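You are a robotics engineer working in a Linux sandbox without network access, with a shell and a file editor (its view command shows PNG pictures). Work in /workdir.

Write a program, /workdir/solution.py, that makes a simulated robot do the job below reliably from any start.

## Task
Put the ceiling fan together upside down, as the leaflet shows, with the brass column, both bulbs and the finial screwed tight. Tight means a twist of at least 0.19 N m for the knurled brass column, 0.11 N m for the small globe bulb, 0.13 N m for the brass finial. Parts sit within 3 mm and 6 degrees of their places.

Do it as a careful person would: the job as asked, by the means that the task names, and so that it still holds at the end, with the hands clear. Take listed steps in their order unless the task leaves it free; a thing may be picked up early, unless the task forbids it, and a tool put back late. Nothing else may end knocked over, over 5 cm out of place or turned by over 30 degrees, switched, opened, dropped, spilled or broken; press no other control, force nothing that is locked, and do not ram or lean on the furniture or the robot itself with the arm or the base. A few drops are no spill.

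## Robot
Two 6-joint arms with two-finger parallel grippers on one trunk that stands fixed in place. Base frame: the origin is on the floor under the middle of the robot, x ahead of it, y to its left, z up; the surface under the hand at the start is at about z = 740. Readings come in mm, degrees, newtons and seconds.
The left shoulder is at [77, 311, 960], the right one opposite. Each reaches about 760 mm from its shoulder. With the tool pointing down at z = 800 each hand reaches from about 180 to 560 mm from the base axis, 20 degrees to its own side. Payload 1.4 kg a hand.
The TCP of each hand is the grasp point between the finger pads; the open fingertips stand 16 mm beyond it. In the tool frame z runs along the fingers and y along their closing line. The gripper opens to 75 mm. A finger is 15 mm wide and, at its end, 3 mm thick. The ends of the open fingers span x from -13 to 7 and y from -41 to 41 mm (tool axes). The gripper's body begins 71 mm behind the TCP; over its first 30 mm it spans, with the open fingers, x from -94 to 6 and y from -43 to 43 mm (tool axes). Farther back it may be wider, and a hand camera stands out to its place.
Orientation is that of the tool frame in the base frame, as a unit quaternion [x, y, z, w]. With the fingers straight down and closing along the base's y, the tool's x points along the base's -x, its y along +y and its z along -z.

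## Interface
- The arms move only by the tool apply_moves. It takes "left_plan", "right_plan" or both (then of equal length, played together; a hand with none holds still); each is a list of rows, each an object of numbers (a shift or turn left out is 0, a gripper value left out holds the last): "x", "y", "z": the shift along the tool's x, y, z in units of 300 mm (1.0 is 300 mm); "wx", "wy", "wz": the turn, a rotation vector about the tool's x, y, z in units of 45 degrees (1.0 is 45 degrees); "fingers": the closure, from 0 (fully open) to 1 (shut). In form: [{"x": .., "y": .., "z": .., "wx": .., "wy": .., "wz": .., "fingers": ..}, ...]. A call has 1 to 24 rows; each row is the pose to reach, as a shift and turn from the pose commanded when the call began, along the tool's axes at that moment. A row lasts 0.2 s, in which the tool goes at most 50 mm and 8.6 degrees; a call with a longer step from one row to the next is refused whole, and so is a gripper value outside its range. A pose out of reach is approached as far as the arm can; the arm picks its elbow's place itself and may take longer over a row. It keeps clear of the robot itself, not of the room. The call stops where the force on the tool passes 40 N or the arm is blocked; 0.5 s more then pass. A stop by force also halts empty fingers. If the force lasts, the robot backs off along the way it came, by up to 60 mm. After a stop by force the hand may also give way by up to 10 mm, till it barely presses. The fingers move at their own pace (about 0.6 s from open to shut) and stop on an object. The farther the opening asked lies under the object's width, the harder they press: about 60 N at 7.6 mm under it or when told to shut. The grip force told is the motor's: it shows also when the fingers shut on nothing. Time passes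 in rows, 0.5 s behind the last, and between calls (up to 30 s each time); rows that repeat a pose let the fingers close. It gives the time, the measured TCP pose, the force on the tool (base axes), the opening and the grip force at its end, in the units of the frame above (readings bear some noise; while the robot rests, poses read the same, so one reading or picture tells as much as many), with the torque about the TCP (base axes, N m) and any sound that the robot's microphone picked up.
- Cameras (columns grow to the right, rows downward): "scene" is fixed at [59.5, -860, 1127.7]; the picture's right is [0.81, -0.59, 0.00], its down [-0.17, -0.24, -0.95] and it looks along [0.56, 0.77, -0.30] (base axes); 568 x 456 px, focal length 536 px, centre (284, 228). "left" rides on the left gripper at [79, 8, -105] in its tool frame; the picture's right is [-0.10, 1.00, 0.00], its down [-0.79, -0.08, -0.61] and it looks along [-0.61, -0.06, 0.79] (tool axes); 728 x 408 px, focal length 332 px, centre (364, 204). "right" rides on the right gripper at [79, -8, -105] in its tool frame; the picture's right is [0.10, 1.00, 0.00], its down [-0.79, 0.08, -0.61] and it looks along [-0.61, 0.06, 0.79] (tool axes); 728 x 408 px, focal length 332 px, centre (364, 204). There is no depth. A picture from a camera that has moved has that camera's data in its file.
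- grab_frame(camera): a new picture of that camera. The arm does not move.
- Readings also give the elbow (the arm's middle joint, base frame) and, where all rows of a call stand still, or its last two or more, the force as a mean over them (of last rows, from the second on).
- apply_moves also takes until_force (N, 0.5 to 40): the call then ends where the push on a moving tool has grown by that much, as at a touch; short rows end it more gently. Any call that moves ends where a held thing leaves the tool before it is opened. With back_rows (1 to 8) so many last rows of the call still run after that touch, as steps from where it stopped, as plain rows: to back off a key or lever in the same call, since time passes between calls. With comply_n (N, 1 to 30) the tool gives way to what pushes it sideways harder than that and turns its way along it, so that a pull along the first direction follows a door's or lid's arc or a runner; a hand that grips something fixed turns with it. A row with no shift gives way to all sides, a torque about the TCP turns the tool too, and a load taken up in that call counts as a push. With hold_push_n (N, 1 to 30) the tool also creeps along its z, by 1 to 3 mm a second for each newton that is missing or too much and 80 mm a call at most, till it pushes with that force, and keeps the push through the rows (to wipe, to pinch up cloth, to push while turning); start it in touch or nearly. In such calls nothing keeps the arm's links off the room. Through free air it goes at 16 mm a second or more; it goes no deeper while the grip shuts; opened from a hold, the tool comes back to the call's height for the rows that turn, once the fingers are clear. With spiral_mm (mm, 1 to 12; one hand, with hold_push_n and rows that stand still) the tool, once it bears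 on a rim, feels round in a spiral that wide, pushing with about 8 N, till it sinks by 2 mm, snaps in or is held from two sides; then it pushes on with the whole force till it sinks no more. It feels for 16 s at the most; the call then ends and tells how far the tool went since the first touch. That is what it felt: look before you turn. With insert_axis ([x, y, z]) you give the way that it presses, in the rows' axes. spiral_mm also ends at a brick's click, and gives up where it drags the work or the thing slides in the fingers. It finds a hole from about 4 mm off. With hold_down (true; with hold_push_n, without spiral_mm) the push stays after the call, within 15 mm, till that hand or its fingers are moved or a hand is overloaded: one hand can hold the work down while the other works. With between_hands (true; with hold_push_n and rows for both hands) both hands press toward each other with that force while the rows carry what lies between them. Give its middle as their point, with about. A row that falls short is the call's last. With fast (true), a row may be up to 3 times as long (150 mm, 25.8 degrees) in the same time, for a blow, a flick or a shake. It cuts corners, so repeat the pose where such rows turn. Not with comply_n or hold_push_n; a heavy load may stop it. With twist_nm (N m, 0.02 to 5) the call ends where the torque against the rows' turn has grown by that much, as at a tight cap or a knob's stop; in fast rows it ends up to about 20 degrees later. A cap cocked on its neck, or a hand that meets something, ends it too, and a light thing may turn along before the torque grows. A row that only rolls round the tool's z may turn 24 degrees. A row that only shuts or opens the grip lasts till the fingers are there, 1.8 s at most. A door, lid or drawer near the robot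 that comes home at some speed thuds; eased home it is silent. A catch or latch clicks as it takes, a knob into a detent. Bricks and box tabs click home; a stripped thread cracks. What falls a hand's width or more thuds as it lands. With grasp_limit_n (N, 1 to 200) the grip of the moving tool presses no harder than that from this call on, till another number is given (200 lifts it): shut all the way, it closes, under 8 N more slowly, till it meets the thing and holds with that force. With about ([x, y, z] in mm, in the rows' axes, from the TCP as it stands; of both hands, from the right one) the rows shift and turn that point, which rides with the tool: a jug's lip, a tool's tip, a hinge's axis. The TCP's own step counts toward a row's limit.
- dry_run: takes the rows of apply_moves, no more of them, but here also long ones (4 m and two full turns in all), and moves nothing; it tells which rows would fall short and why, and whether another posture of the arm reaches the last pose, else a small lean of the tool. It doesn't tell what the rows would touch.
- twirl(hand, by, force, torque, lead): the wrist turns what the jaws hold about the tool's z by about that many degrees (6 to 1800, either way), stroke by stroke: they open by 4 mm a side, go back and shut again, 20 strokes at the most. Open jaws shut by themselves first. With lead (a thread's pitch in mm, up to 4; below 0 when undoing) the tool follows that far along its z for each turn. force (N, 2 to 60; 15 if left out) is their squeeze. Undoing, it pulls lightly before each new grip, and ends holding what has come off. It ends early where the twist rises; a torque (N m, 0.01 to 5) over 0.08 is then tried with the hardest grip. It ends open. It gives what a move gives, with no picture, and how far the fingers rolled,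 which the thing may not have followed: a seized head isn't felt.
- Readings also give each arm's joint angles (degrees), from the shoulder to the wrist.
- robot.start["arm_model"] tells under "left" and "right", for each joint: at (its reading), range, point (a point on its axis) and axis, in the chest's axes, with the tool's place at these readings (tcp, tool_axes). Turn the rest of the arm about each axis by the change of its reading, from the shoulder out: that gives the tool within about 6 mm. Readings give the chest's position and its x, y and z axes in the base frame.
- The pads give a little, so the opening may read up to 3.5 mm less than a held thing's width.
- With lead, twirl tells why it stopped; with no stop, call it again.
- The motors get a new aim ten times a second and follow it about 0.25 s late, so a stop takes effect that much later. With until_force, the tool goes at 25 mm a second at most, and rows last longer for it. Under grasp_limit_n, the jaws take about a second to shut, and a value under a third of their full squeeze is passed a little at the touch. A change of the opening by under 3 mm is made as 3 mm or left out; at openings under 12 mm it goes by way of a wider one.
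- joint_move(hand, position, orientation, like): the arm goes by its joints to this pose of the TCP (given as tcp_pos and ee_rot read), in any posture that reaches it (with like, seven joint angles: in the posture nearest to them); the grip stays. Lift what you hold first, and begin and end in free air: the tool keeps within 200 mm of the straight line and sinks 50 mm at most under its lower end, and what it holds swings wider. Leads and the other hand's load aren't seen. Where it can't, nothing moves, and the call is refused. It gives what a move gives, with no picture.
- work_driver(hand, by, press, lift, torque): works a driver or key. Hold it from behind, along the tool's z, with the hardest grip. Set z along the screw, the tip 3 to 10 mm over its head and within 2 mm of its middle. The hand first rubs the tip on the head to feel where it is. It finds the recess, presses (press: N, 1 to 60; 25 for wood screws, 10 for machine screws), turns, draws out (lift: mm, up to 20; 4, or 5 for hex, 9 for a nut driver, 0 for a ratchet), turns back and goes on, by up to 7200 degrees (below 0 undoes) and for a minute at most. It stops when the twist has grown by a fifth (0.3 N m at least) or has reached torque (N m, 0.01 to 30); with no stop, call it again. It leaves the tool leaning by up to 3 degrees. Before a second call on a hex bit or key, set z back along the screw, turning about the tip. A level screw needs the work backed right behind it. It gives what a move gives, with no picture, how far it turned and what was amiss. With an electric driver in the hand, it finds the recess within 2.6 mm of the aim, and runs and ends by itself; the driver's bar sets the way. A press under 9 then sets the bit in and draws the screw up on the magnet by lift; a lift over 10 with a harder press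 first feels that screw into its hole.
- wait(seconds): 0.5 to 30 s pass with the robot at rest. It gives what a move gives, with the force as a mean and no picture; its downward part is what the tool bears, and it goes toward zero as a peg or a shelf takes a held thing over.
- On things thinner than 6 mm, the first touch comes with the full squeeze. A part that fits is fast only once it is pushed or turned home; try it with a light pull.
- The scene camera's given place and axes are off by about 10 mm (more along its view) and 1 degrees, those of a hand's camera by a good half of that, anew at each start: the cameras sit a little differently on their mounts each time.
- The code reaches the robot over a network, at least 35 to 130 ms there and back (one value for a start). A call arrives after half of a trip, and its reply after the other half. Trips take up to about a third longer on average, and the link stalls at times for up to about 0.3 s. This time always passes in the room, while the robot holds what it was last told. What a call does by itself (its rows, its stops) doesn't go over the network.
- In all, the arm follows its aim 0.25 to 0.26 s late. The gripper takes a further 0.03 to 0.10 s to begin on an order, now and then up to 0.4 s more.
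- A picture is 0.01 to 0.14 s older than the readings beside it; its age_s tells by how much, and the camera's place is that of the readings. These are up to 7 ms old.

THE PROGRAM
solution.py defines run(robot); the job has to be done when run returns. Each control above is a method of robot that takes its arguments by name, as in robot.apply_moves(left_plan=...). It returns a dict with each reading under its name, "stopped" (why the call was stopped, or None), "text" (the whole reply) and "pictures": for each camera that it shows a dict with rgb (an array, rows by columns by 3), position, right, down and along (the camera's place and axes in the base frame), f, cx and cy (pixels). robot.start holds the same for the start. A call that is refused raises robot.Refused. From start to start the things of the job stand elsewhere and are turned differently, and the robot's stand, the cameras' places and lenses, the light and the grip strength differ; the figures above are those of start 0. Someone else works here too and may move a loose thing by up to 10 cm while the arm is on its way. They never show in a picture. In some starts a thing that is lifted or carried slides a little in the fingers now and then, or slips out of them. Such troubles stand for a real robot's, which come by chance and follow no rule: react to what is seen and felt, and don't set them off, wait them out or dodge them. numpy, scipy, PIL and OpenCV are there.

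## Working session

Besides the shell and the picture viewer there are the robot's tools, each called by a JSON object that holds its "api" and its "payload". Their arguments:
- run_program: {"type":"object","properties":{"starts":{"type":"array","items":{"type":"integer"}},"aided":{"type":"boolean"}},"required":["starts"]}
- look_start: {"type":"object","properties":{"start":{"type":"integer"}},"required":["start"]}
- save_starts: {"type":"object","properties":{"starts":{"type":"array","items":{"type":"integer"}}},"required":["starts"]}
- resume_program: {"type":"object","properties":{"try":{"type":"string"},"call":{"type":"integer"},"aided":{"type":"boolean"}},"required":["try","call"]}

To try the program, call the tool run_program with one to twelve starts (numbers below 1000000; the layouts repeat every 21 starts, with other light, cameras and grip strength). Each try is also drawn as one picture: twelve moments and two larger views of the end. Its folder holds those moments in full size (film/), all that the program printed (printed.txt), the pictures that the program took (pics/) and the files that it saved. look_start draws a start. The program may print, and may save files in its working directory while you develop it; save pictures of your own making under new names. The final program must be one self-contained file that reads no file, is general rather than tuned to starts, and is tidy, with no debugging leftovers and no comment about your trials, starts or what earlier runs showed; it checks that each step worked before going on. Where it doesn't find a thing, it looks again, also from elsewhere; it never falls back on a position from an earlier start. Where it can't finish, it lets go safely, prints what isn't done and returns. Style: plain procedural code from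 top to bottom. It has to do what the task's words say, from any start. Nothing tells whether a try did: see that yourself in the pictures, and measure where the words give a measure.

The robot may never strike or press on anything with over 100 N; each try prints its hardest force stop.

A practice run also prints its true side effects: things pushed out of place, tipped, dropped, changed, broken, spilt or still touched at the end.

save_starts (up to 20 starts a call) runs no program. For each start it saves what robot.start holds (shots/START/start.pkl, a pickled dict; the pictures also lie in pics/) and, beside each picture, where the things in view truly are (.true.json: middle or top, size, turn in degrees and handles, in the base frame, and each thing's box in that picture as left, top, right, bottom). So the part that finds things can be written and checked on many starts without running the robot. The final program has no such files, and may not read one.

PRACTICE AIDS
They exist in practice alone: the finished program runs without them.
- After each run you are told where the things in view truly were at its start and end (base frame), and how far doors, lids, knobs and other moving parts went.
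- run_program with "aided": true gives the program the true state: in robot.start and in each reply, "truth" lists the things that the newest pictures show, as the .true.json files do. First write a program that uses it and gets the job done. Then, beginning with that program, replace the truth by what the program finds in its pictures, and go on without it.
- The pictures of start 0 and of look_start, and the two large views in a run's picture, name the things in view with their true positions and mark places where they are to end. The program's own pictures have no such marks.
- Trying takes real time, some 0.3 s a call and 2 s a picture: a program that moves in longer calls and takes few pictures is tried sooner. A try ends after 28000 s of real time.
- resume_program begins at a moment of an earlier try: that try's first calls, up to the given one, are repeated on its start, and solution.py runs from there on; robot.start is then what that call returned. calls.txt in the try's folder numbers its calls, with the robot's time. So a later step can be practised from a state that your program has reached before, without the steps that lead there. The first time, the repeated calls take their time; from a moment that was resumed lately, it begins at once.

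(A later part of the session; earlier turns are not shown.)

```bash
cd /workdir; cat src/d_edges.py; cat dev/exp1.py dev/exp2.py
```

```text
# ---------------------------------------------------------------- fitting shapes to pictures
# Poses here are in the camera's frame. Blinds are the (shape, pose, margin) of what may hide a shape.

def prepare(picture):
    """Adds what the edge search needs to a camera's picture."""
    smooth = cv2.GaussianBlur(picture["rgb"].astype(np.float32), (0, 0), 0.7)
    channels = cv2.transform(smooth, np.array([[1 / 3, 1 / 3, 1 / 3], [1, -1, 0], [0, 1, -1]]))
    slopes = [cv2.Sobel(channels, cv2.CV_32F, *d, scale=0.125) for d in ((1, 0), (0, 1))]
    given = shift(picture["position"])
    given[:3, :3] = Rotation.from_matrix(np.c_[picture["right"], picture["down"], picture["along"]]).as_matrix()
    return dict(rgb=smooth, floor=1.5 + 0.025 * channels[..., 0], slopes=slopes, given=given, f=picture["f"],
                centre=np.array([picture["cx"], picture["cy"]]) - 0.5)


def project(picture, points):
    return points[..., :2] / np.maximum(points[..., 2:], 1.0) * picture["f"] + picture["centre"]


def inside(picture, pixels, border=3):
    height, width = picture["floor"].shape
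    return ((pixels > border) & (pixels < [width - 1 - border, height - 1 - border])).all(-1)


def sample(image, pixels):
    pixels = pixels.astype(np.float32)
    return cv2.remap(image, pixels[..., 0], pixels[..., 1], cv2.INTER_LINEAR, borderMode=cv2.BORDER_REPLICATE)


def visible_lines(picture, shape, pose, blinds):
    """The points on the shape's lines that the picture can show; their tangents keep the shape on one side."""
    rows, shown = contour(shape, inv(pose)[:3, 3])
    points = apply(pose, rows[:, :3])
    keep = np.flatnonzero(shown & (points[:, 2] > 25) & inside(picture, project(picture, points)))
    for other, other_pose, margin in [(shape, pose, -0.4), *blinds]:
        back = inv(other_pose)
        keep = keep[~hidden(apply(back, points[keep]), back[:3, 3], other, margin)]
    rows = rows[keep]
    side = (np.cross(rows[:, 3:6], rows[:, :3] - inv(pose)[:3, 3]) * rows[:, 6:9]).sum(1)
    lines = dict(points=rows[:, :3], tangents=rows[:, 3:6] * np.where(side < 0, -1, 1)[:, None], tones=rows[:, 10])
    return dict(lines, weights=np.minimum(1, length(trace(picture, lines, pose)[1]) * rows[:, 9] / 4))


def trace(picture, lines, pose):
    """The pixels of the lines' points, and their outward normals, as long as a millimetre of line."""
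    points = apply(pose, lines["points"])
    pixels = project(picture, points)
    along = project(picture, points + rotate(pose, lines["tangents"])) - pixels
    return pixels, along[..., ::-1] * [1, -1]


def edge_candidates(picture, pixels, normals, tones, reach):
    """Offsets along each normal at which the contrast peaks, and how much each is like such an edge."""
    steps = np.arange(-reach - 1, reach + 1.1, 1.0)
    pixels = pixels[:, None] + steps[:, None] * normals[:, None]
    slope_x, slope_y = (sample(slope, pixels) for slope in picture["slopes"])
    across = slope_x * normals[:, None, :1] + slope_y * normals[:, None, 1:]
    contrast = length(across)
    aligned = contrast ** 2 / ((slope_x ** 2 + slope_y ** 2).sum(2) + 0.3)
    likeness = contrast ** 2 / (contrast ** 2 + sample(picture["floor"], pixels) ** 2) * aligned ** 4
    likeness *= np.where(across[..., 0] * tones[:, None] > 0, 0.15, 1.0)
    before, here, after = contrast[:, :-2], contrast[:, 1:-1], contrast[:, 2:]
    peak = (here > before) & (here >= after)
    offsets = steps[1:-1] + peak * 0.5 * (before - after) / np.minimum(before - 2 * here + after, -1e-6)
    return offsets, peak * likeness[:, 1:-1] * np.sqrt(here / (here.max(1, keepdims=True) + 1e-6))


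def edge_distances(picture):
    """For 24 directions, each pixel's distance to an edge that gets lighter that way; then to one of either sense."""
    if "distances" not in picture:
        slopes = [(slope * (100 / picture["floor"][..., None])).astype(np.int16) for slope in picture["slopes"]]
        rows, columns = np.nonzero(cv2.Canny(*slopes, 60, 110, L2gradient=True))
        slope = np.stack([s[rows, columns] for s in picture["slopes"]], -1)
        strongest = slope[np.arange(len(rows)), length(slope).argmax(1)]
        direction = heading(strongest) + 180 * ((strongest * slope[:, 0]).sum(1) < 0)
        maps = []
        for angle in range(0, 360, 15):
            blank, these = np.ones(picture["floor"].shape, np.uint8), np.abs(wrap(direction - angle)) < 16
            blank[rows[these], columns[these]] = 0
            maps.append(cv2.convertScaleAbs(cv2.distanceTransform(blank, cv2.DIST_L2, 3).clip(0, 60), alpha=4))
        picture["distances"] = np.stack(maps + [np.minimum(maps[k], maps[k - 12]) for k in range(24)])
    return picture["distances"]


def overlap(picture, lines, poses, slack):
    """The share of the lines that lies within about slack pixels of a like edge, for each of the poses."""
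    pixels, normals = trace(picture, lines, poses)
    seen = inside(picture, pixels)
    layer = np.round(heading(normals) / 15).astype(int) % 24 + 24 * (lines["tones"] == 0)
    columns, rows = np.moveaxis(np.round(pixels).astype(int) * seen[..., None], -1, 0)
    closeness = np.exp(-0.5 * (np.arange(256) / 4 / slack) ** 2)[edge_distances(picture)[layer, rows, columns]]
    return np.where(seen, closeness, 0.25) @ lines["weights"] / lines["weights"].sum()


def pixel_rates(picture, lines, pose, middle):
    """How far each line point moves along its normal as the shape is nudged about its middle."""
    pixels, normals = trace(picture, lines, pose)
    probes = project(picture, apply(nudge(0.01 * np.eye(6), middle) @ pose, lines["points"]))
    return pixels, unit(normals), 100 * ((probes - pixels) * unit(normals)).sum(-1).T


def search(picture, lines, pose, middle, prior, blur):
    """The likeliest nudges of the shape, by drawing from the prior and closing in on the best draws."""
    some = {key: values[::1 + len(values) // 90] for key, values in lines.items()}
    root, dice = np.linalg.cholesky(prior), np.random.default_rng(0)
    parents, scale = np.zeros((1, 6)), 1.3
    while True:
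        draws = parents[np.arange(900) % len(parents)] + dice.normal(size=(900, 6)) * scale
        draws[:len(parents)] = parents
        slack = max(1.3, 0.3 * blur * scale)
        scores = 40 * overlap(picture, some, nudge(draws @ root.T, middle) @ pose, slack) - (draws ** 2).sum(1) / 2
        order = np.argsort(-scores)
        if blur * scale < 2:
            return draws[order[:8]].mean(0) @ root.T
        parents, scale = draws[order[:int(6 + 40 * scale)]], scale * 0.45


def align(picture, shape, pose, middle, prior, blinds):
    """Nudges a shape onto the picture's edges, given the covariance of that nudge.

    Returns the nudge, its new covariance, the amount of line in view and the share of it that matches.
    """
    six, firmness = np.zeros(6), np.linalg.inv(prior)
    lines = visible_lines(picture, shape, pose, blinds)
    if lines["weights"].sum() < 4:
        return six, prior, 0.0, 0.0
    rates = pixel_rates(picture, lines, pose, middle)[2]
    blur = np.sqrt(np.average(((rates @ prior) * rates).sum(1), weights=lines["weights"]))
    if blur > 1.5:
        six = search(picture, lines, pose, middle, prior, blur)
    for stage, width in enumerate((2.0, 1.3, 0.9, 0.7)):
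        now = nudge(six, middle) @ pose
        if stage in (0, 2):
            lines = visible_lines(picture, shape, now, blinds)
        if lines["weights"].sum() < 4:
            return 0 * six, prior, 0.0, 0.0
        pixels, normals, rates = pixel_rates(picture, lines, now, middle + six[:3])
        offsets, likeness = edge_candidates(picture, pixels, normals, lines["tones"], int(2.5 * width + 1.5))
        step = np.zeros(6)
        for _ in range(5):
            share = likeness * np.exp(-0.5 * ((offsets - (rates @ step)[:, None]) / width) ** 2)
            total = share.sum(1)
            aims = (share * offsets).sum(1) / (total + 1e-9)
            trust = lines["weights"] * total / (total + 0.2) / (0.5 + width ** 2)
            normal = firmness + rates.T @ (rates * trust[:, None])
            step = np.linalg.solve(normal, rates.T @ (aims * trust) - firmness @ six)
        six = np.r_[six[:3] + step[:3], turn_of(turn(step[3:]) @ turn(six[3:]))]
    return six, np.linalg.inv(normal), lines["weights"].sum(), np.average(total.clip(0, 1), weights=lines["weights"])
GRIP=dict(cover=(26,(-3,0,6),72,40),pan=(18.5,(-3,0,5),48,50),shade=(100.5,(-1,0,8),62,40),washer=(7.5,(0,0,12),55,25),column=(36,(-5,0,0),48,40),finial=(11,(-1,0,9),45,30),bulb=(38.6,(-3,0,3),52,20),motor=(125,(-4,0,3),40,200))
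def upright(name,yaw,pitch):
    z,pad,o,f=GRIP[kind_of(name)];return tool_pose(apply(pose_of_frame(name),z*Z),yaw,pitch)@shift(-np.array(pad))
def home(h): travel(h,angles_for(h,tool_pose([300,SHOULDERS[h][1]*1.1,1020],0,15)))
def miss(h,T): return six_of(inv(shift(T[:3,3]))@tool_of(h)@inv(T)@shift(T[:3,3])).round(1)
def take(h,name,G,opening,squeeze,lift=40):
    rel=inv(pose_of_frame(name))@G;back=unit(Z-.7*G[:3,2]);set_fingers(h,opening)
    travel(h,angles_for(h,shift(back*55)@G));look(h,name,'board','motor')
    slide(h,shift(back*18)@pose_of_frame(name)@rel);look(h,name)
    G=pose_of_frame(name)@rel;slide(h,G,.3);say('at',name,miss(h,G))
    if length(miss(h,G)[:3])>2.5: slide(h,G,.3);say('at',name,miss(h,G))
    look(h,name);set_fingers(h,0,squeeze);say('gripped',state(h))
    if name=='motor': return
    hold=inv(tool_of(h))@pose_of_frame(name);attach(name,h,hold,[1.5,1.5,1.5,2,3,2])
    slide(h,shift(0,0,lift)@tool_of(h),.3);say('lifted',state(h));look(h,name);say('in hand',six_of(inv(hold)@job.frames[name][1]).round(1))
def watch(h,point,r=8,elev=10):
    o=other_hand(h);own=unit(pose_of_frame(h+' camera')[:3,3]-point)
    target=point+np.array([[0,0,0],[r,0,0],[-r,0,0],[0,r,0],[0,-r,0],[0,0,r],[0,0,2*r]])
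    q=viewpoint(o,target,lambda e:-length(e-point)/300-np.abs(unit(e-point)@own)-np.abs(np.degrees(np.arcsin(unit(e-point)[:,2]))-elev)/60,scene_of(arm=h))
    if opening_of(o)<70: set_fingers(o,75)
    travel(o,q)
def creep(h,change,drag,preload=0):
    q=job.angles[h];s=np.sign(change)*(np.abs(change)>.04);goal=holding_aims(h,q+change*np.abs(s));f=drag[(s>0).astype(int),np.arange(6)]
    play(h,[goal+s*f+change*[0,0,0,.6,.6,.6]+preload]+[goal+s*f+preload]*2+[goal+preload])
    drag[(s>0).astype(int),np.arange(6)]=np.clip(f+.7*s*(q+change-job.angles[h]),.6*FRICTION,1.7*FRICTION)
def goal_for(name,seat,round_):
    goal=pose_of_frame('motor')@seat
    if round_: goal=goal@spin(Z,heading((inv(goal)@pose_of_frame(name))[:3,0]))
    return goal
def offset(name,seat,round_,tip=0*Z):
    g=goal_for(name,seat,round_)@shift(tip);return six_of(inv(g)@pose_of_frame(name)@shift(tip))*1
def off_w(name,seat,round_,tip=0*Z):
    g=goal_for(name,seat,round_);o=offset(name,seat,round_,tip);return np.r_[rotate(g,o[:3]),rotate(g,o[3:])].round(1)
def both(h,name,refs):
    look(h,name,*refs);look(other_hand(h),name,*refs)
def line_up(h,name,seat,round_,refs,tip=0*Z,hover=8,tol=.4):
    drag=np.array([FRICTION,FRICTION])
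    for k in range(3):
        slide(h,shift(0,0,hover)@goal_for(name,seat,round_)@inv(job.frames[name][1]),.3);both(h,name,refs);o=off_w(name,seat,round_,tip);say('coarse',o)
        if length(o[:2])<3 and length(o[3:])<1.2 and o[2]>hover-3: break
    for k in range(10):
        P=true_links(h,job.angles[h]);p=apply(pose_of_frame(name),tip);J=np.radians(np.cross(joint_axes(P),p-P[:6,:3,3])).T
        d=np.linalg.solve(J[:,[1,3,4]],apply(goal_for(name,seat,round_),tip)-p);e=J[:2,3:5]@d[1:]
        say('fine',off_w(name,seat,round_,tip),e)
        if length(e)<tol:
            if k and not seen: both(h,name,refs);seen=True;continue
            return J,drag
        creep(h,np.r_[0,0,0,d[1:]*(length(J[:2,3:5].T*d[1:,None])>tol/2),0],drag);seen=False
    return J,drag
def enter(h,name,seat,round_,refs,depth,tip=0*Z,**k):
    J,drag=line_up(h,name,seat,round_,refs,tip,**k);o=off_w(name,seat,round_,tip)
    creep(h,np.array([0,-(o[2]+depth)/J[2,1],0,0,0,0]),drag);say('entered?',off_w(name,seat,round_,tip),state(h));both(h,name,refs);say('   seen',off_w(name,seat,round_,tip))
def let_go(h,name,opening,seat,refs):
    set_fingers(h,opening);attach(name,'motor',inv(pose_of_frame('motor'))@pose_of_frame(name),[1,1,4,2,2,2]);both(h,name,refs)
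    say('released',off_w(name,seat,kind_of(name) not in('pan','paddle')))
def leave(h): T=tool_of(h);slide(h,shift(unit(Z-.7*T[:3,2])*55)@T)
def truth(name):
    say('truth',[(t['name'],t['centre'],t['yaw'],t['tilt']) for t in job.robot.grab_frame(camera='scene').get('truth',[]) if KIND.get(t['name']) in name]);DEV.n+=1
    with open('looks.pkl','ab') as f: pickle.dump((DEV.n,'scene',(),snapshot(),snapshot()),f)
def over(h,name,seat,yaw,rise=35):
    T=shift(0,0,rise)@pose_of_frame('motor')@seat@inv(job.frames[name][1])
    if yaw is not None: T=spin(Z,yaw-heading(T[:3,1])+90,(pose_of_frame('motor')@seat)[:3,3])@T
    travel(h,angles_for(h,T))
def stack(h,name,z,pitch,yaw,pyaw,top=STUD_TOP,refs=('motor',)):
    k=kind_of(name);rnd=k!='pan'
    take(h,name,upright(name,heading(pose_of_frame(name)[:3,3]-SHOULDERS[h]) if yaw is None else yaw,pitch),*GRIP[k][2:])
    entry=shift(0,0,top)@spin(Z,0 if rnd else 90*round(heading((inv(pose_of_frame('motor'))@pose_of_frame(name))[:3,0])/90))
    over(h,name,entry,pyaw);watch(h,apply(pose_of_frame('motor'),top*Z));both(h,name,refs)
    enter(h,name,entry,rnd,refs,5)
    seat=shift(0,0,z-top)@entry
    for level in [l for l in (top-15,top-35,top-55) if l>z+8]+[z-2]:
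        slide(h,shift(0,0,level-z)@goal_for(name,seat,rnd)@inv(job.frames[name][1]),.15);say('down',level-z,off_w(name,seat,rnd),state(h))
    both(h,name,refs);say('seen',off_w(name,seat,rnd));let_go(h,name,GRIP[k][2],seat,refs);leave(h);truth([k,'motor'])
def swing(h,axis,by,pace,push,drop=0,twist=0):
    T=tool_of(h);n=int(abs(by)/3)+1;u=np.arange(1,n+1)/n
    follow(h,angles_for(h,shift(np.outer(u*drop,-Z))@spin(Z,by*u,axis)@T),pace,push=-push*Z,twist=twist)
def screw(h,name,seat,refs,yaws,pitch,strokes,push=3,opening=None,squeeze=None):
    k=kind_of(name);axis=(pose_of_frame('motor')@seat)[:3,3]
    for i in range(strokes):
        y0=heading(tool_of(h)[:3,1])-90
        follow(h,[job.angles[h]],push=-push*Z);say('pressed',off_w(name,seat,True),state(h))
        for part in (1,2):
            y=heading(tool_of(h)[:3,1])-90;want=y0+(yaws[1]-y0)*part/2
            swing(h,axis,want-y,.6,push);say(' stroke',i,'yaw %.1f of %.1f'%(heading(tool_of(h)[:3,1])-90,want),off_w(name,seat,True),state(h),job.reply['text'].split('sound')[1:])
        follow(h,[job.angles[h]]);let_go(h,name,opening or GRIP[k][2]-10,seat,refs)
        if i%2==0: truth([k,'motor'])
        ys=np.linspace(heading(tool_of(h)[:3,1])-90,yaws[0],12)[1:];follow(h,angles_for(h,upright(name,ys,pitch)),.9);say('back',miss(h,upright(name,yaws[0],pitch)))
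        set_fingers(h,0,squeeze or GRIP[k][3]);say('regripped',miss(h,upright(name,yaws[0],pitch)),state(h));attach(name,h,inv(tool_of(h))@pose_of_frame(name),[1,1,1,1,1,1])
def shove(h,goal):
    rel=inv(pose_of_frame('motor'))@tool_of(h);start=tool_of(h)
    for k in range(4):
        T=goal@rel;d=miss(h,T)
        if length(d[:2])<4 and abs(d[5])<3: break
        way=-d[:3]*[1,1,0];arc=-np.radians(d[5])*45;n=np.hypot(length(way),arc)
        slide(h,T,.35,push=(7+2*k)*way/n,twist=(.33+.08*k)*arc/n);say('shoved',miss(h,T),state(h))
    follow(h,[job.angles[h]]);set_fingers(h,40);attach('motor','world',shift(0,0,FELT-(tool_of(h)@inv(rel))[2,3])@shift((tool_of(h)@inv(rel))[:3,3])@spin(Z,heading((tool_of(h)@inv(rel))[:3,0])),[5,5,.3,.1,.1,4]);look(h,'motor');leave(h);look(h,'board','motor');say('motor',six_of(pose_of_frame('motor')));truth(['motor'])
def paddle(h,name,head,pitch=-10,at=30):
    G=pose_of_frame(name)@tool_pose([at,0,7],0,pitch)@shift(3,0,-5);take(h,name,G,42,200,45)
    m=heading(pose_of_frame('motor')[:3,0]);a=45+90*round((head-m-45)/90);seat=spin(Z,a)@shift(SOCKET_AT,0,SOCKET_TOP);entry=shift(0,0,21)@seat
    over(h,name,entry,None,25);watch(h,(pose_of_frame('motor')@seat)[:3,3]+3*Z,elev=15);both(h,name,['motor'])
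    enter(h,name,entry,False,['motor'],5,tip=-21*Z)
    for level,push in ((10,0),(0,0),(0,4),(0,8),(0,14),(0,0)):
        slide(h,shift(0,0,level)@goal_for(name,seat,False)@inv(job.frames[name][1]),.15,push=-push*Z);say('down',level,push,off_w(name,seat,False),state(h),job.reply['text'].split('sound')[1:])
    both(h,name,['motor']);say('seen',off_w(name,seat,False));let_go(h,name,40,seat,['motor']);leave(h);both(h,name,['motor']);say('left',off_w(name,seat,False));truth(['paddle','motor'])
def begin(robot):
    job.robot=Log(robot);begin_tracking(robot.start);job.aims={};job.more_lead={h:np.zeros((2,6)) for h in HANDS}
    for h in HANDS: aim_at_rest(h)
    truth_init(robot.start['truth'],2)
    if 'board' not in job.frames: attach('board','world',pose_of_frame('motor')@shift(20,0,0),[3,3,.2,.1,.1,1])
    for h,y in (('left',-35),('right',35)):
        for yaw,p in ((0,15),(y,40)):
            travel(h,angles_for(h,tool_pose([350,SHOULDERS[h][1]*.8,1000],yaw,p)));look(h,'motor','board',*[n for n in parts() if n not in('motor','board')])
def line_up(h,name,entry,rnd,refs,tip=0*Z,hover=7,tol=.4):
    def target():
        g=goal_for(name,entry,rnd);q=angles_for(h,g@inv(job.frames[name][1]));P=true_links(h,q);p=apply(g,tip)
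        J=np.radians(np.cross(joint_axes(P),p-P[:6,:3,3])).T;return q+np.eye(6)[1]*hover/J[2,1],J
    follow(h,[target()[0]-[.6,.8,.8,1,1,1]],.3);both(h,name,refs)
    for k in range(3):
        q,J=target();settle(h,q);e=job.angles[h]-q;say('settled',e,J@e,off_w(name,entry,rnd,tip))
        if length((J@e)[:2])<2 and abs((J@e)[2])<3 and np.abs(e).max()<.6: break
    both(h,name,refs)
    for k in range(6):
        P=true_links(h,job.angles[h]);p=apply(pose_of_frame(name),tip);J=np.radians(np.cross(joint_axes(P),p-P[:6,:3,3])).T
        d=np.linalg.solve(J[:,[1,3,4]],apply(goal_for(name,entry,rnd),tip)-p)
        E=J[:2,3:5]-np.outer(J[:2,1],J[2,3:5])/J[2,1];e=E@d[1:];say('fine',off_w(name,entry,rnd,tip),e)
        if length(e)<tol: break
        settle(h,job.angles[h]+np.r_[0,0,0,d[1:],0],[j for j in (3,4) if length(E[:,j-3])*abs(d[j-2])>tol*.6])
    return J
def sink(h,J,mm,push=0):
    q=job.angles[h];n=3+int(mm/6);drive(h,q+np.outer(np.arange(1,n+1)/n,np.eye(6)[1])*mm/-J[2,1],push=-push*Z,free=False)
def rub(h,J,width=2.5,reach=4,below=2.5,sweeps=8):
    A=J[:,[1,3,4]];out=unit(-J[:,3]*[1,1,0]);side=np.cross(Z,out);u=np.arange(1,3*sweeps+1)/3
    way=np.outer(u/sweeps*reach,out)+np.outer(width*2/np.pi*np.arcsin(np.sin(u*np.pi)),side)-below*Z
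    rows=np.tile(job.angles[h],(len(u),1));rows[:,[1,3,4]]+=np.linalg.solve(A,way.T).T;drive(h,rows,push=-1*Z,free=False)
def enter(h,name,entry,rnd,refs,depth,tip=0*Z,**k):
    for attempt in range(4):
        J=line_up(h,name,entry,rnd,refs,tip,**k)
        for i in range(2):
            o=off_w(name,entry,rnd,tip)
            if o[2]<-.7*depth: break
            sink(h,J,o[2]+depth);say('sunk',off_w(name,entry,rnd,tip),state(h))
            if off_w(name,entry,rnd,tip)[2]>-2: break
        if off_w(name,entry,rnd,tip)[2]>-2.5:
            rub(h,J,reach=2,sweeps=6);say('rubbed',off_w(name,entry,rnd,tip),state(h))
        both(h,name,refs);o=off_w(name,entry,rnd,tip);say('   seen',o)
        if o[2]<-2.5 and length(o[:2])<5: return
        slide(h,shift(0,0,18)@tool_of(h),.3)
    raise Failed('no entry')
def lower(h,name,seat,rnd,step=20):
    for i in range(9):
        o=off_w(name,seat,rnd);level=max(o[2]-step,-2)
        slide(h,shift(0,0,level)@goal_for(name,seat,rnd)@inv(job.frames[name][1]),.15,push=-1*Z,free=False);n=off_w(name,seat,rnd);say('down',level,n,state(h))
        if n[2]<1 or n[2]>o[2]-2: break
def stack(h,name,z,pitch,yaw,pyaw,top=STUD_TOP,refs=('motor',)):
    k=kind_of(name);rnd=k!='pan'
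    take(h,name,upright(name,heading(pose_of_frame(name)[:3,3]-SHOULDERS[h]) if yaw is None else yaw,pitch),*GRIP[k][2:])
    entry=shift(0,0,top)@spin(Z,0 if rnd else 90*round(heading((inv(pose_of_frame('motor'))@pose_of_frame(name))[:3,0])/90))
    over(h,name,entry,pyaw,30);watch(h,apply(pose_of_frame('motor'),top*Z));both(h,name,refs)
    enter(h,name,entry,rnd,refs,8)
    seat=shift(0,0,z-top)@entry;lower(h,name,seat,rnd)
    both(h,name,refs);say('seen',off_w(name,seat,rnd));let_go(h,name,GRIP[k][2],seat,refs);leave(h);truth([k,'motor']);checkpoint(k)
def swing(h,axis,by,pace,push,drop=0,twist=0):
    T=tool_of(h);n=int(abs(by)/3)+1;u=np.arange(1,n+1)/n
    follow(h,angles_for(h,shift(np.outer(u*drop,-Z))@spin(Z,by*u,axis)@T),pace,push=-push*Z,twist=twist,free=False)
def screw(h,name,seat,refs,yaws,pitch,strokes,push=2,opening=None,squeeze=None):
    k=kind_of(name);axis=(pose_of_frame('motor')@seat)[:3,3]
    for i in range(strokes):
        y0=heading(tool_of(h)[:3,1])-90
        swing(h,axis,yaws[1]-y0,.7,push);say(' stroke',i,'yaw %.1f of %.1f'%(heading(tool_of(h)[:3,1])-90,yaws[1]),off_w(name,seat,True),state(h),job.reply['text'].split('sound')[1:])
        both(h,name,refs);say('   seen',off_w(name,seat,True))
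        let_go(h,name,opening or GRIP[k][2]-10,seat,refs)
        truth([k,'motor']);checkpoint('stroke%d'%i)
        if length(off_w(name,seat,True)[3:])>10: raise Failed('tilted')
        ys=np.linspace(heading(tool_of(h)[:3,1])-90,yaws[0],12)[1:];follow(h,angles_for(h,upright(name,ys,pitch)),.9);say('back',miss(h,upright(name,yaws[0],pitch)))
        set_fingers(h,0,squeeze or GRIP[k][3]);say('regripped',miss(h,upright(name,yaws[0],pitch)),state(h));attach(name,h,inv(tool_of(h))@pose_of_frame(name),[1,1,1,1,1,1])
```

```bash
cd /workdir; cat dev/lib.py dev/hooks.py dev/show.py dev/util.py dev/y1.py dev/x4.py; cat solution.py; ls runs | tail -20
```

```text
import glob,json,pickle,sys,os,time
for _f in sorted(glob.glob('/workdir/src/*.py')): exec(compile(open(_f).read(),_f,'exec'))
np.set_printoptions(precision=2,suppress=True,linewidth=200)
from mont import mont
from util import Log
def rawpic(path):
    j=json.load(open(path[:-4]+'.json')); j['rgb']=cv2.imread(path)[...,::-1]; return j
def loadpic(path):
    j=rawpic(path); p=prepare(j); p['path']=path; p['raw']=j['rgb']; return p
def readlog(d):
    f=open(d+'/log.pkl','rb');o=[]
    while True:
        try:o.append(pickle.load(f))
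        except Exception: return o
def shot_truth(k):
    T={}
    for c in ('scene','left','right'):
        for t in json.load(open(f'/workdir/shots/{k}/pics/000_{c}.true.json'))['things']:
            if all(u['centre']!=t['centre'] for u in T.setdefault(t['name'],[])): T[t['name']].append(t)
    return T
def plot(panels,cols=3,W=420,H=300,out='/workdir/v/m.png'):
    """panels: list of (title,[(x,y,bgr,line)])"""
    ims=[]
    for title,series in panels:
        im=np.full((H,W,3),255,np.uint8);xs=np.concatenate([s[0] for s in series]);ys=np.concatenate([s[1] for s in series])
        lo=np.array([xs.min(),ys.min()]);hi=np.array([xs.max(),ys.max()]);sp=(hi-lo)+1e-9;lo=lo-.05*sp;sp=sp*1.1
        f=lambda x,y:(int((x-lo[0])/sp[0]*(W-1)),int(H-1-(y-lo[1])/sp[1]*(H-1)))
        for a in (0,1):
            st=10**np.floor(np.log10(sp[a]/3));st*=1 if sp[a]/st<9 else 2 if sp[a]/st<18 else 5
            for v in np.arange(np.ceil(lo[a]/st),(lo[a]+sp[a])/st)*st:
                p=f(v,v);c=(150,)*3 if abs(v)<1e-9 else (225,)*3
                cv2.line(im,(p[0],0) if a==0 else (0,p[1]),(p[0],H) if a==0 else (W,p[1]),c);cv2.putText(im,'%g'%round(v,6),(p[0]+2,H-3) if a==0 else (2,p[1]-2),0,.35,(0,0,0))
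        for x,y,c,line in series:
            P=[f(a,b) for a,b in zip(x,y)]
            for p in P: cv2.circle(im,p,2,c,-1)
            if line: cv2.polylines(im,[np.array(P)],False,c)
        cv2.putText(im,title,(40,14),0,.5,(0,0,0));cv2.rectangle(im,(0,0),(W-1,H-1),(0,0,0));ims.append(im)
    mont(ims,cols,1,out=out)
COL=[(0,0,255),(255,0,0),(0,160,0),(0,0,0),(200,0,200),(0,160,200)]
def pose_of(r,h):
    T=shift(np.array(r[h+'_tcp_pos']));T[:3,:3]=Rotation.from_quat(r[h+'_ee_rot']).as_matrix();return T
KIND={'ceiling fan motor':'motor','fan paddle':'paddle','hub cover':'cover','lamp pan':'pan','amber lamp shade':'shade','thick black washer':'washer','knurled brass column':'column','small globe bulb':'bulb','brass finial':'finial','tan felt board':'board'}
def draw(pic,camera,names=None,s=1.5,crop=None,rot=True,label=None):
    im=cv2.resize(np.ascontiguousarray(pic['raw'][...,::-1]),None,fx=s,fy=s,interpolation=cv2.INTER_CUBIC)
    back=inv(pose_of_frame(camera+' camera'))
    for n in (parts() if names is None else names):
        sh,bl=(finger_outline(n,opening_of(n)),[]) if n in HANDS else (SHAPES[kind_of(n)],[(a,back@b,c) for a,b,c in blinds_for(camera,n)])
        T=back@pose_of_frame(n);l=visible_lines(pic,sh,T,bl);px,nn=trace(pic,l,T)
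        for p,d,t in zip(px,unit(nn),l['tones']):
            f=lambda p:tuple(int(v) for v in ((p+0.5)*s-0.5)*16)
            cv2.circle(im,f(p),10,(0,255,0),-1,cv2.LINE_AA,4)
            if t: cv2.line(im,f(p),f(p+2*d),(0,255,255),1,cv2.LINE_AA,4)
    if rot and pic['raw'].shape[0]==408: im=im[::-1,::-1]
    if crop: im=im[int(crop[1]*s):int(crop[3]*s),int(crop[0]*s):int(crop[2]*s)]
    im=np.ascontiguousarray(im)
    if label: cv2.putText(im,label,(3,14),0,.5,(0,255,255),1)
    return im
def frames_of(run):
    """yields (call index, last reply, camera, path) for each grab_frame of a logged run"""
    d='/workdir/runs/'+run;log=readlog(d);last=log[0][2]
    files={c:[f for f in sorted(glob.glob(d+'/pics/*_%s.png'%c),key=lambda f:int(os.path.basename(f).split('_')[0]))][1:] for c in ('left','right','scene')}
    for i,(n,k,r) in enumerate(log):
        if 'left_tcp_pos' in r: last=r
        if n=='grab_frame' and files[k['camera']]: yield i,last,k['camera'],files[k['camera']].pop(0)
def start_of(run):
    d='/workdir/runs/'+run;s=dict(readlog(d)[0][2]);s['pictures']={c:rawpic(f'{d}/pics/000_{c}.png') for c in ('left','right','scene')};return s
def truth_pose(t):
    k=KIND[t['name']];c=np.array(t['centre'])
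    if k=='paddle': return shift(c)@spin(Z,t['yaw'])@spin(Y,t['tilt'])@shift(-123.7,0,4.5)
    if k=='board': return shift(c[0],c[1],749)@spin(Z,t['yaw']+90)
    return shift(c[0],c[1],c[2]-t['size'][2]/2 if t['tilt'] else 749)@spin(Z,t['yaw']+90)
def truth_init(things,spread=.5,skip=('bulb','finial')):
    n={}
    for t in things:
        k=KIND.get(t['name'])
        if k is None or k in skip: continue
        n[k]=n.get(k,0)+1;name=k+(' %d'%n[k] if k in('paddle','bulb') else '')
        attach(name,'world',truth_pose(t),[4,4,4,3,3,3] if k=='paddle' or t['tilt'] else [spread,spread,.2,.1,.1,.5])
"""Development hooks: logging of looks and moves. exec'd into the program's globals."""
import copy
DEV=SimpleNamespace(f=None,n=0,save=True)
def say(*a):
    if DEV.f is None: DEV.f=open('trace.txt','w')
    print('%6.1f'%job.reply['t'],*a,file=DEV.f,flush=True)
def tilt_of(T): return angle_between(T[:3,2],Z)
def state(h):
    r=job.reply;return 'F %s M %s o %.1f g %.0f'%(np.array(r.get(h+'_mean force',r[h+'_contact_force'])).round(1),np.array(r[h+'_torque']),r[h+'_opening'],r[h+'_grasp_force'])
def snapshot(): return {k:copy.deepcopy(v) for k,v in vars(job).items() if k not in('robot','reply')}|{'reply':{k:v for k,v in job.reply.items() if k!='pictures'}}
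_sight=sight
def sight(picture,camera,name,*a,**k):
    before=pose_of_frame(name);eye=pose_of_frame(camera+' camera');out=_sight(picture,camera,name,*a,**k)
    m=middle_of(name);d=apply(inv(pose_of_frame(camera+' camera'))@pose_of_frame(name),m)-apply(inv(eye)@before,m)
    DEV.seen.append('%s %d/%.2f%s'%(name,out[0],out[1],d.round(1)));return out
DEV.seen=[]
_look=look
def look(camera,*names,**k):
    DEV.seen=[];before=snapshot();out=_look(camera,*names,**k);DEV.n+=1
    say('  look#%d'%DEV.n,camera,'; '.join(DEV.seen))
    after=snapshot();after['cov']=None;before['cov']=before['cov'].astype(np.float32)
    with open('looks.pkl','ab') as f: pickle.dump((DEV.n,camera,names,before,after),f)
    return out
_drive=drive
def drive(hand,angles,*a,**k):
    q0=job.angles[hand];m=job.more_lead[hand].copy();_drive(hand,angles,*a,**k)
    with open('moves.pkl','ab') as f: pickle.dump((hand,q0,angles,m,k,job.angles[hand],weight_torques(hand,job.angles[hand]),riders(hand)),f)
def checkpoint(label):
    with open('state_%s.pkl'%label,'wb') as f: pickle.dump((job.robot.n,snapshot()),f)
    say('CHECKPOINT',label,'call',job.robot.n)
def resume(robot,run,label):
    n,s=pickle.load(open('/workdir/runs/%s/state_%s.pkl'%(run,label),'rb'))
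    for k,v in s.items(): setattr(job,k,v)
    job.robot=Log(robot);job.robot.n=n
"""show.py run look-numbers [scale] [cols] [crop]"""
from lib import *
def looks(run):
    d='/workdir/runs/'+run;f=open(d+'/looks.pkl','rb');o=[]
    files={c:sorted([p for p in glob.glob(d+'/pics/*_%s.png'%c)],key=lambda f:int(os.path.basename(f).split('_')[0])) for c in ('left','right','scene')}
    grabs=[(k['camera'],r['pictures'][k['camera']]['position']) for n,k,r in readlog(d) if n=='grab_frame'];pos={}
    for c in files:
        mine=[p for cc,p in grabs if cc==c];have=[(p,json.load(open(p[:-4]+'.json'))['position']) for p in files[c][1:]];out=[]
        for p in mine:
            hit=[i for i,(_,q) in enumerate(have) if np.abs(np.array(p)-q).max()<.06]
            out.append(have[hit[0]][0] if hit else None)
            if hit: have=have[hit[0]+1:]
        files[c]=out
    while True:
        try: e=pickle.load(f)
        except Exception: return o
        o.append((*e,files[e[1]].pop(0) if files[e[1]] else None))
def restore(s):
    for k,v in s.items(): setattr(job,k,copy.deepcopy(v))
    if job.cov is not None: job.cov=job.cov.astype(float)
import copy
if __name__=='__main__':
    L=looks(sys.argv[1]);ims=[];a=sys.argv[3:];s=float(a[0]) if a else .7;crop=eval(a[2]) if len(a)>2 else None
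    for n in eval('['+sys.argv[2]+']'):
        e=L[abs(n)-1];restore(e[4]);ims.append(draw(loadpic(e[5]),e[1],[x for x in e[2] if x in job.frames] if n>0 else [],s=s,crop=crop,label='%d %s'%(n,e[1])))
    mont(ims,int(a[1]) if len(a)>1 else 3,1,rot=False)
import numpy as np, pickle, time, sys
from kin import *
np.set_printoptions(precision=2,suppress=True,linewidth=200)
class Log:
    """Wraps the robot and records calls and replies."""
    def __init__(s,robot):
        s.r=robot; s.start=robot.start; s.Refused=robot.Refused; s.f=open('log.pkl','wb'); s.n=0
        pickle.dump(('start',{},s.strip(robot.start)),s.f)
    def strip(s,r):
        r=dict(r); r['pictures']={c:{k:v for k,v in p.items() if k!='rgb'} for c,p in r.get('pictures',{}).items()}
        return r
    def __getattr__(s,name):
        def call(**k):
            s.n+=1
            try: r=getattr(s.r,name)(**k)
            except s.Refused as e:
                pickle.dump((name,k,{'refused':str(e)}),s.f); s.f.flush(); raise
            pickle.dump((name,k,s.strip(r)),s.f); s.f.flush()
            return r
        return call
def readlog(d):
    f=open(d+'/log.pkl','rb');o=[]
    while True:
        try:o.append(pickle.load(f))
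        except EOFError: return o
"""kinematic dry run of the plan on a layout"""
from lib import *
def setup(k,seed):
    s=pickle.load(open(f'/workdir/shots/{k}/start.pkl','rb'));begin_tracking(s);T=shot_truth(k);dice=np.random.default_rng(seed)
    job.errors['left'][:6]=dice.normal(size=6)*ARM_SPREAD[:6];job.errors['right'][:6]=dice.normal(size=6)*ARM_SPREAD[:6]
    P=sorted(T['fan paddle'],key=lambda t:t['centre'][1]);p=truth_pose(P[1]);B=shift(*p[:2,3],FELT)@spin(Z,P[1]['yaw'])@shift(200.3,325,0)
    attach('board','world',B,[1]*6);put=lambda n,T:attach(n,'board',inv(B)@T,[1]*6)
    for i,t in enumerate(P): put('paddle %d'%(i+1),truth_pose(t) if t['tilt']<5 else truth_pose(dict(t,tilt=4))@spin(X,-11))
    for n,v in T.items():
        kd=KIND.get(n)
        for i,t in enumerate(v):
            if kd in('motor','cover','pan','shade','column','washer'): put(kd,truth_pose(dict(t,tilt=0)))
            if kd in('bulb','finial'): put(kd+(' %d'%(i+1) if kd=='bulb' else ''),shift(*t['centre'][:2],FELT)@spin(Z,{719:126,729:-100,787:-126,723:121}.get(int(t['centre'][0]),dice.uniform(0,360)))@shift(11 if kd=='bulb' else -5,0,0)@RESTS[kd][0][0])
    job.done=[];job.seats={}
    for h in HANDS: job.angles[h]=angles_for(h,tool_pose([300,SHOULDERS[h][1]*1.1,1020],0,15))
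    return put
def pitch_of(T): return angle_between(T[:3,2],-Z)*(1 if T[2,0]<0 else -1)
if __name__=='__main__':
  for k in eval(sys.argv[1]):
    put=setup(k,k+int(sys.argv[2]));t0=time.time();choose_site();o=['%d site %s'%(k,six_of(job.site)[[0,1,5]].round().astype(int))]
    def stage(n,why):
        level(n);G,m=moving_grasps(n);s,h,g,p=best_move(n,HANDS,G,[m*grasp_comfort(h,n,pose_of_frame(n),G) for h in HANDS])
        if h is None: o.append('%s:no'%n);return
        if why!='way' and later_comfort(n,p)<.12: o.append('%s:later'%n);return
        o.append('%s:%s %s%.2f p%d->%s%s %.2f'%(n,why,h[0],s,pitch_of(pose_of_frame(n)@g),p[:2,3].round().astype(int),'^' if p[2,2]>.99 else '',later_comfort(n,p)));put(n,p)
    def tidy(way_only):
        for n in ORDER[4:]:
            level(n)
            if gap_of(n,pose_of_frame(n),swept_by_fan(),10)<6: stage(n,'way')
            elif not way_only and later_comfort(n,pose_of_frame(n))<.12: stage(n,'%.2f'%later_comfort(n,pose_of_frame(n)))
    def shove(goal):
        for i in range(4):
            d=six_of(inv(goal)@pose_of_frame('motor'))
            if length(d[:2])<6 and abs(d[5])<4: return
            h,g,T=best_shove(goal)
            if h is None: o.append('SHOVE FAILS');put('motor',goal);return
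            put('motor',T)
    def fit_(n,carrier,pose):
        job.seats[n]=(carrier,pose);level(n);s,h,g=best_fitting_grasp(n)
        if h is None: o.append('%s FAILS'%n)
        elif s<.5 and (s<.25 or kind_of(n) not in('paddle','bulb')): o.append('%s %s%.2f p%d'%(n,h[0],s,pitch_of(g)))
        attach(n,carrier,pose,[1]*6);job.done.append(n)
    def paddle(n,head):
        a=45+90*round((head-heading(pose_of_frame('motor')[:3,0])-45)/90);fit_(n,'motor',spin(Z,a)@shift(SOCKET_AT,0,SOCKET_TOP))
    tidy(False);base=job.site@spin(Z,90*round((heading(pose_of_frame('motor')[:3,0])-51)/90)+51)
    shove(base);paddle('paddle 2',-84);tidy(False);shove(base@spin(Z,90));tidy(False);paddle('paddle 1',-84);shove(base@spin(Z,78));paddle('paddle 4',84);tidy(False);shove(base@spin(Z,114));paddle('paddle 3',-150)
    for n in ORDER[4:]:
        S=SEATS[kind_of(n)];pose=shift(0,0,S.height)
        if n=='pan': pose=pose@spin(Z,-90*round(heading(pose_of_frame('motor')[:3,0])/90))
        if kind_of(n)=='bulb': pose=pose@shift(0,LAMP_AT*(1 if n=='bulb 1' else -1),0)
        fit_(n,S.carrier,pose)
        if kind_of(n) in('column','bulb','finial') and len(sys.argv)>3:
            g=GRIPS[kind_of(n)];o.append(str([[5*len(stroke_of(h,n,tool_pose(g.point,-np.arange(0,360,5),p)@shift(-g.pad))) for p in (45,55,65,75)] for h in HANDS]))
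    print(' | '.join(o).replace('paddle ','P').replace('bulb ','B').replace(':0.00',':'),'%.0fs'%(time.time()-t0),flush=True)
from lib import *
RUNS=['014_start%d'%k for k in eval(sys.argv[1])]
def truth_of(run):
    T=shot_truth(int(run[9:])%21);return [t for v in T.values() for t in v]
def err(name,things):
    k=kind_of(name);c={'paddle':(123.7,0,-4.5),'bulb':(0,0,27.3),'finial':(0,0,14.5),'washer':(0,0,4.4)}.get(k,(0,0,0));p=apply(pose_of_frame(name),c)
    ts=[t for t in things if KIND.get(t['name'])==k]
    if not ts: return None
    t=min(ts,key=lambda t:length(np.array(t['centre'])[:2]-p[:2]));return (p-t['centre'])[:2].round().astype(int)
if __name__=='__main__':
  for run in RUNS:
    s=start_of(run);begin_tracking(s);things=truth_of(run);attach('board','world',shift(560,-25,FELT),[45,45,.2,.1,.1,2]);print('==',run)
    for i,r,c,p in frames_of(run):
        take_readings(r);pic=loadpic(p);t0=time.time();o=[]
        for n in ['motor','board']+NAMES[1:]:
            new=n not in job.frames
            r=hunt(pic,c,n) if new else sight(pic,c,n)
            if r and r.amount>10 and (r.share<.4 if not new else (r.share>.33 and kind_of(n) in ('bulb','finial','washer') or n=='paddle 4' or n not in job.frames and r.share>.33)): o.append('%s%s %d/%.2f%s'%('+' if new and n in job.frames else '?' if new else '',n.replace(' ',''),r.amount,r.share,err(n,things) if n in job.frames and new else ''))
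        print(c[0],'%.0fs'%(time.time()-t0),', '.join(o))
    print('  end',{n:(err(n,things)-err('motor',things)).tolist() if n in job.frames else None for n in NAMES if n not in job.frames or length(err(n,things)-err('motor',things))>12})
import sys
sys.path.insert(0,'/workdir/dev')
exec(open('/workdir/dev/lib.py').read())
for f in ('hooks','exp1','exp2'): exec(compile(open('/workdir/dev/%s.py'%f).read(),f,'exec'))
def run(robot):
    job.robot=Log(robot);begin_tracking(robot.start);job.aims={};job.more_lead={h:np.zeros((2,6)) for h in HANDS}
    for h in HANDS: aim_at_rest(h)
    for h in HANDS:
        for p,yaw,pitch in (((340,130,1020),-20,5),((500,230,1020),-10,25),((470,400,1000),10,20),((300,380,1000),0,5)):
            travel(h,angles_for(h,tool_pose(p*mirror(h),yaw*mirror(h)[1],pitch)));job.robot.grab_frame(camera=h)
012_start12
012_start15
012_start17
012_start8
013_start0
013_start1
013_start2
013_start3
013_start4
013_start6
014_start21
014_start23
014_start24
014_start25
014_start27
014_start31
014_start35
014_start37
014_start39
014_start41
```

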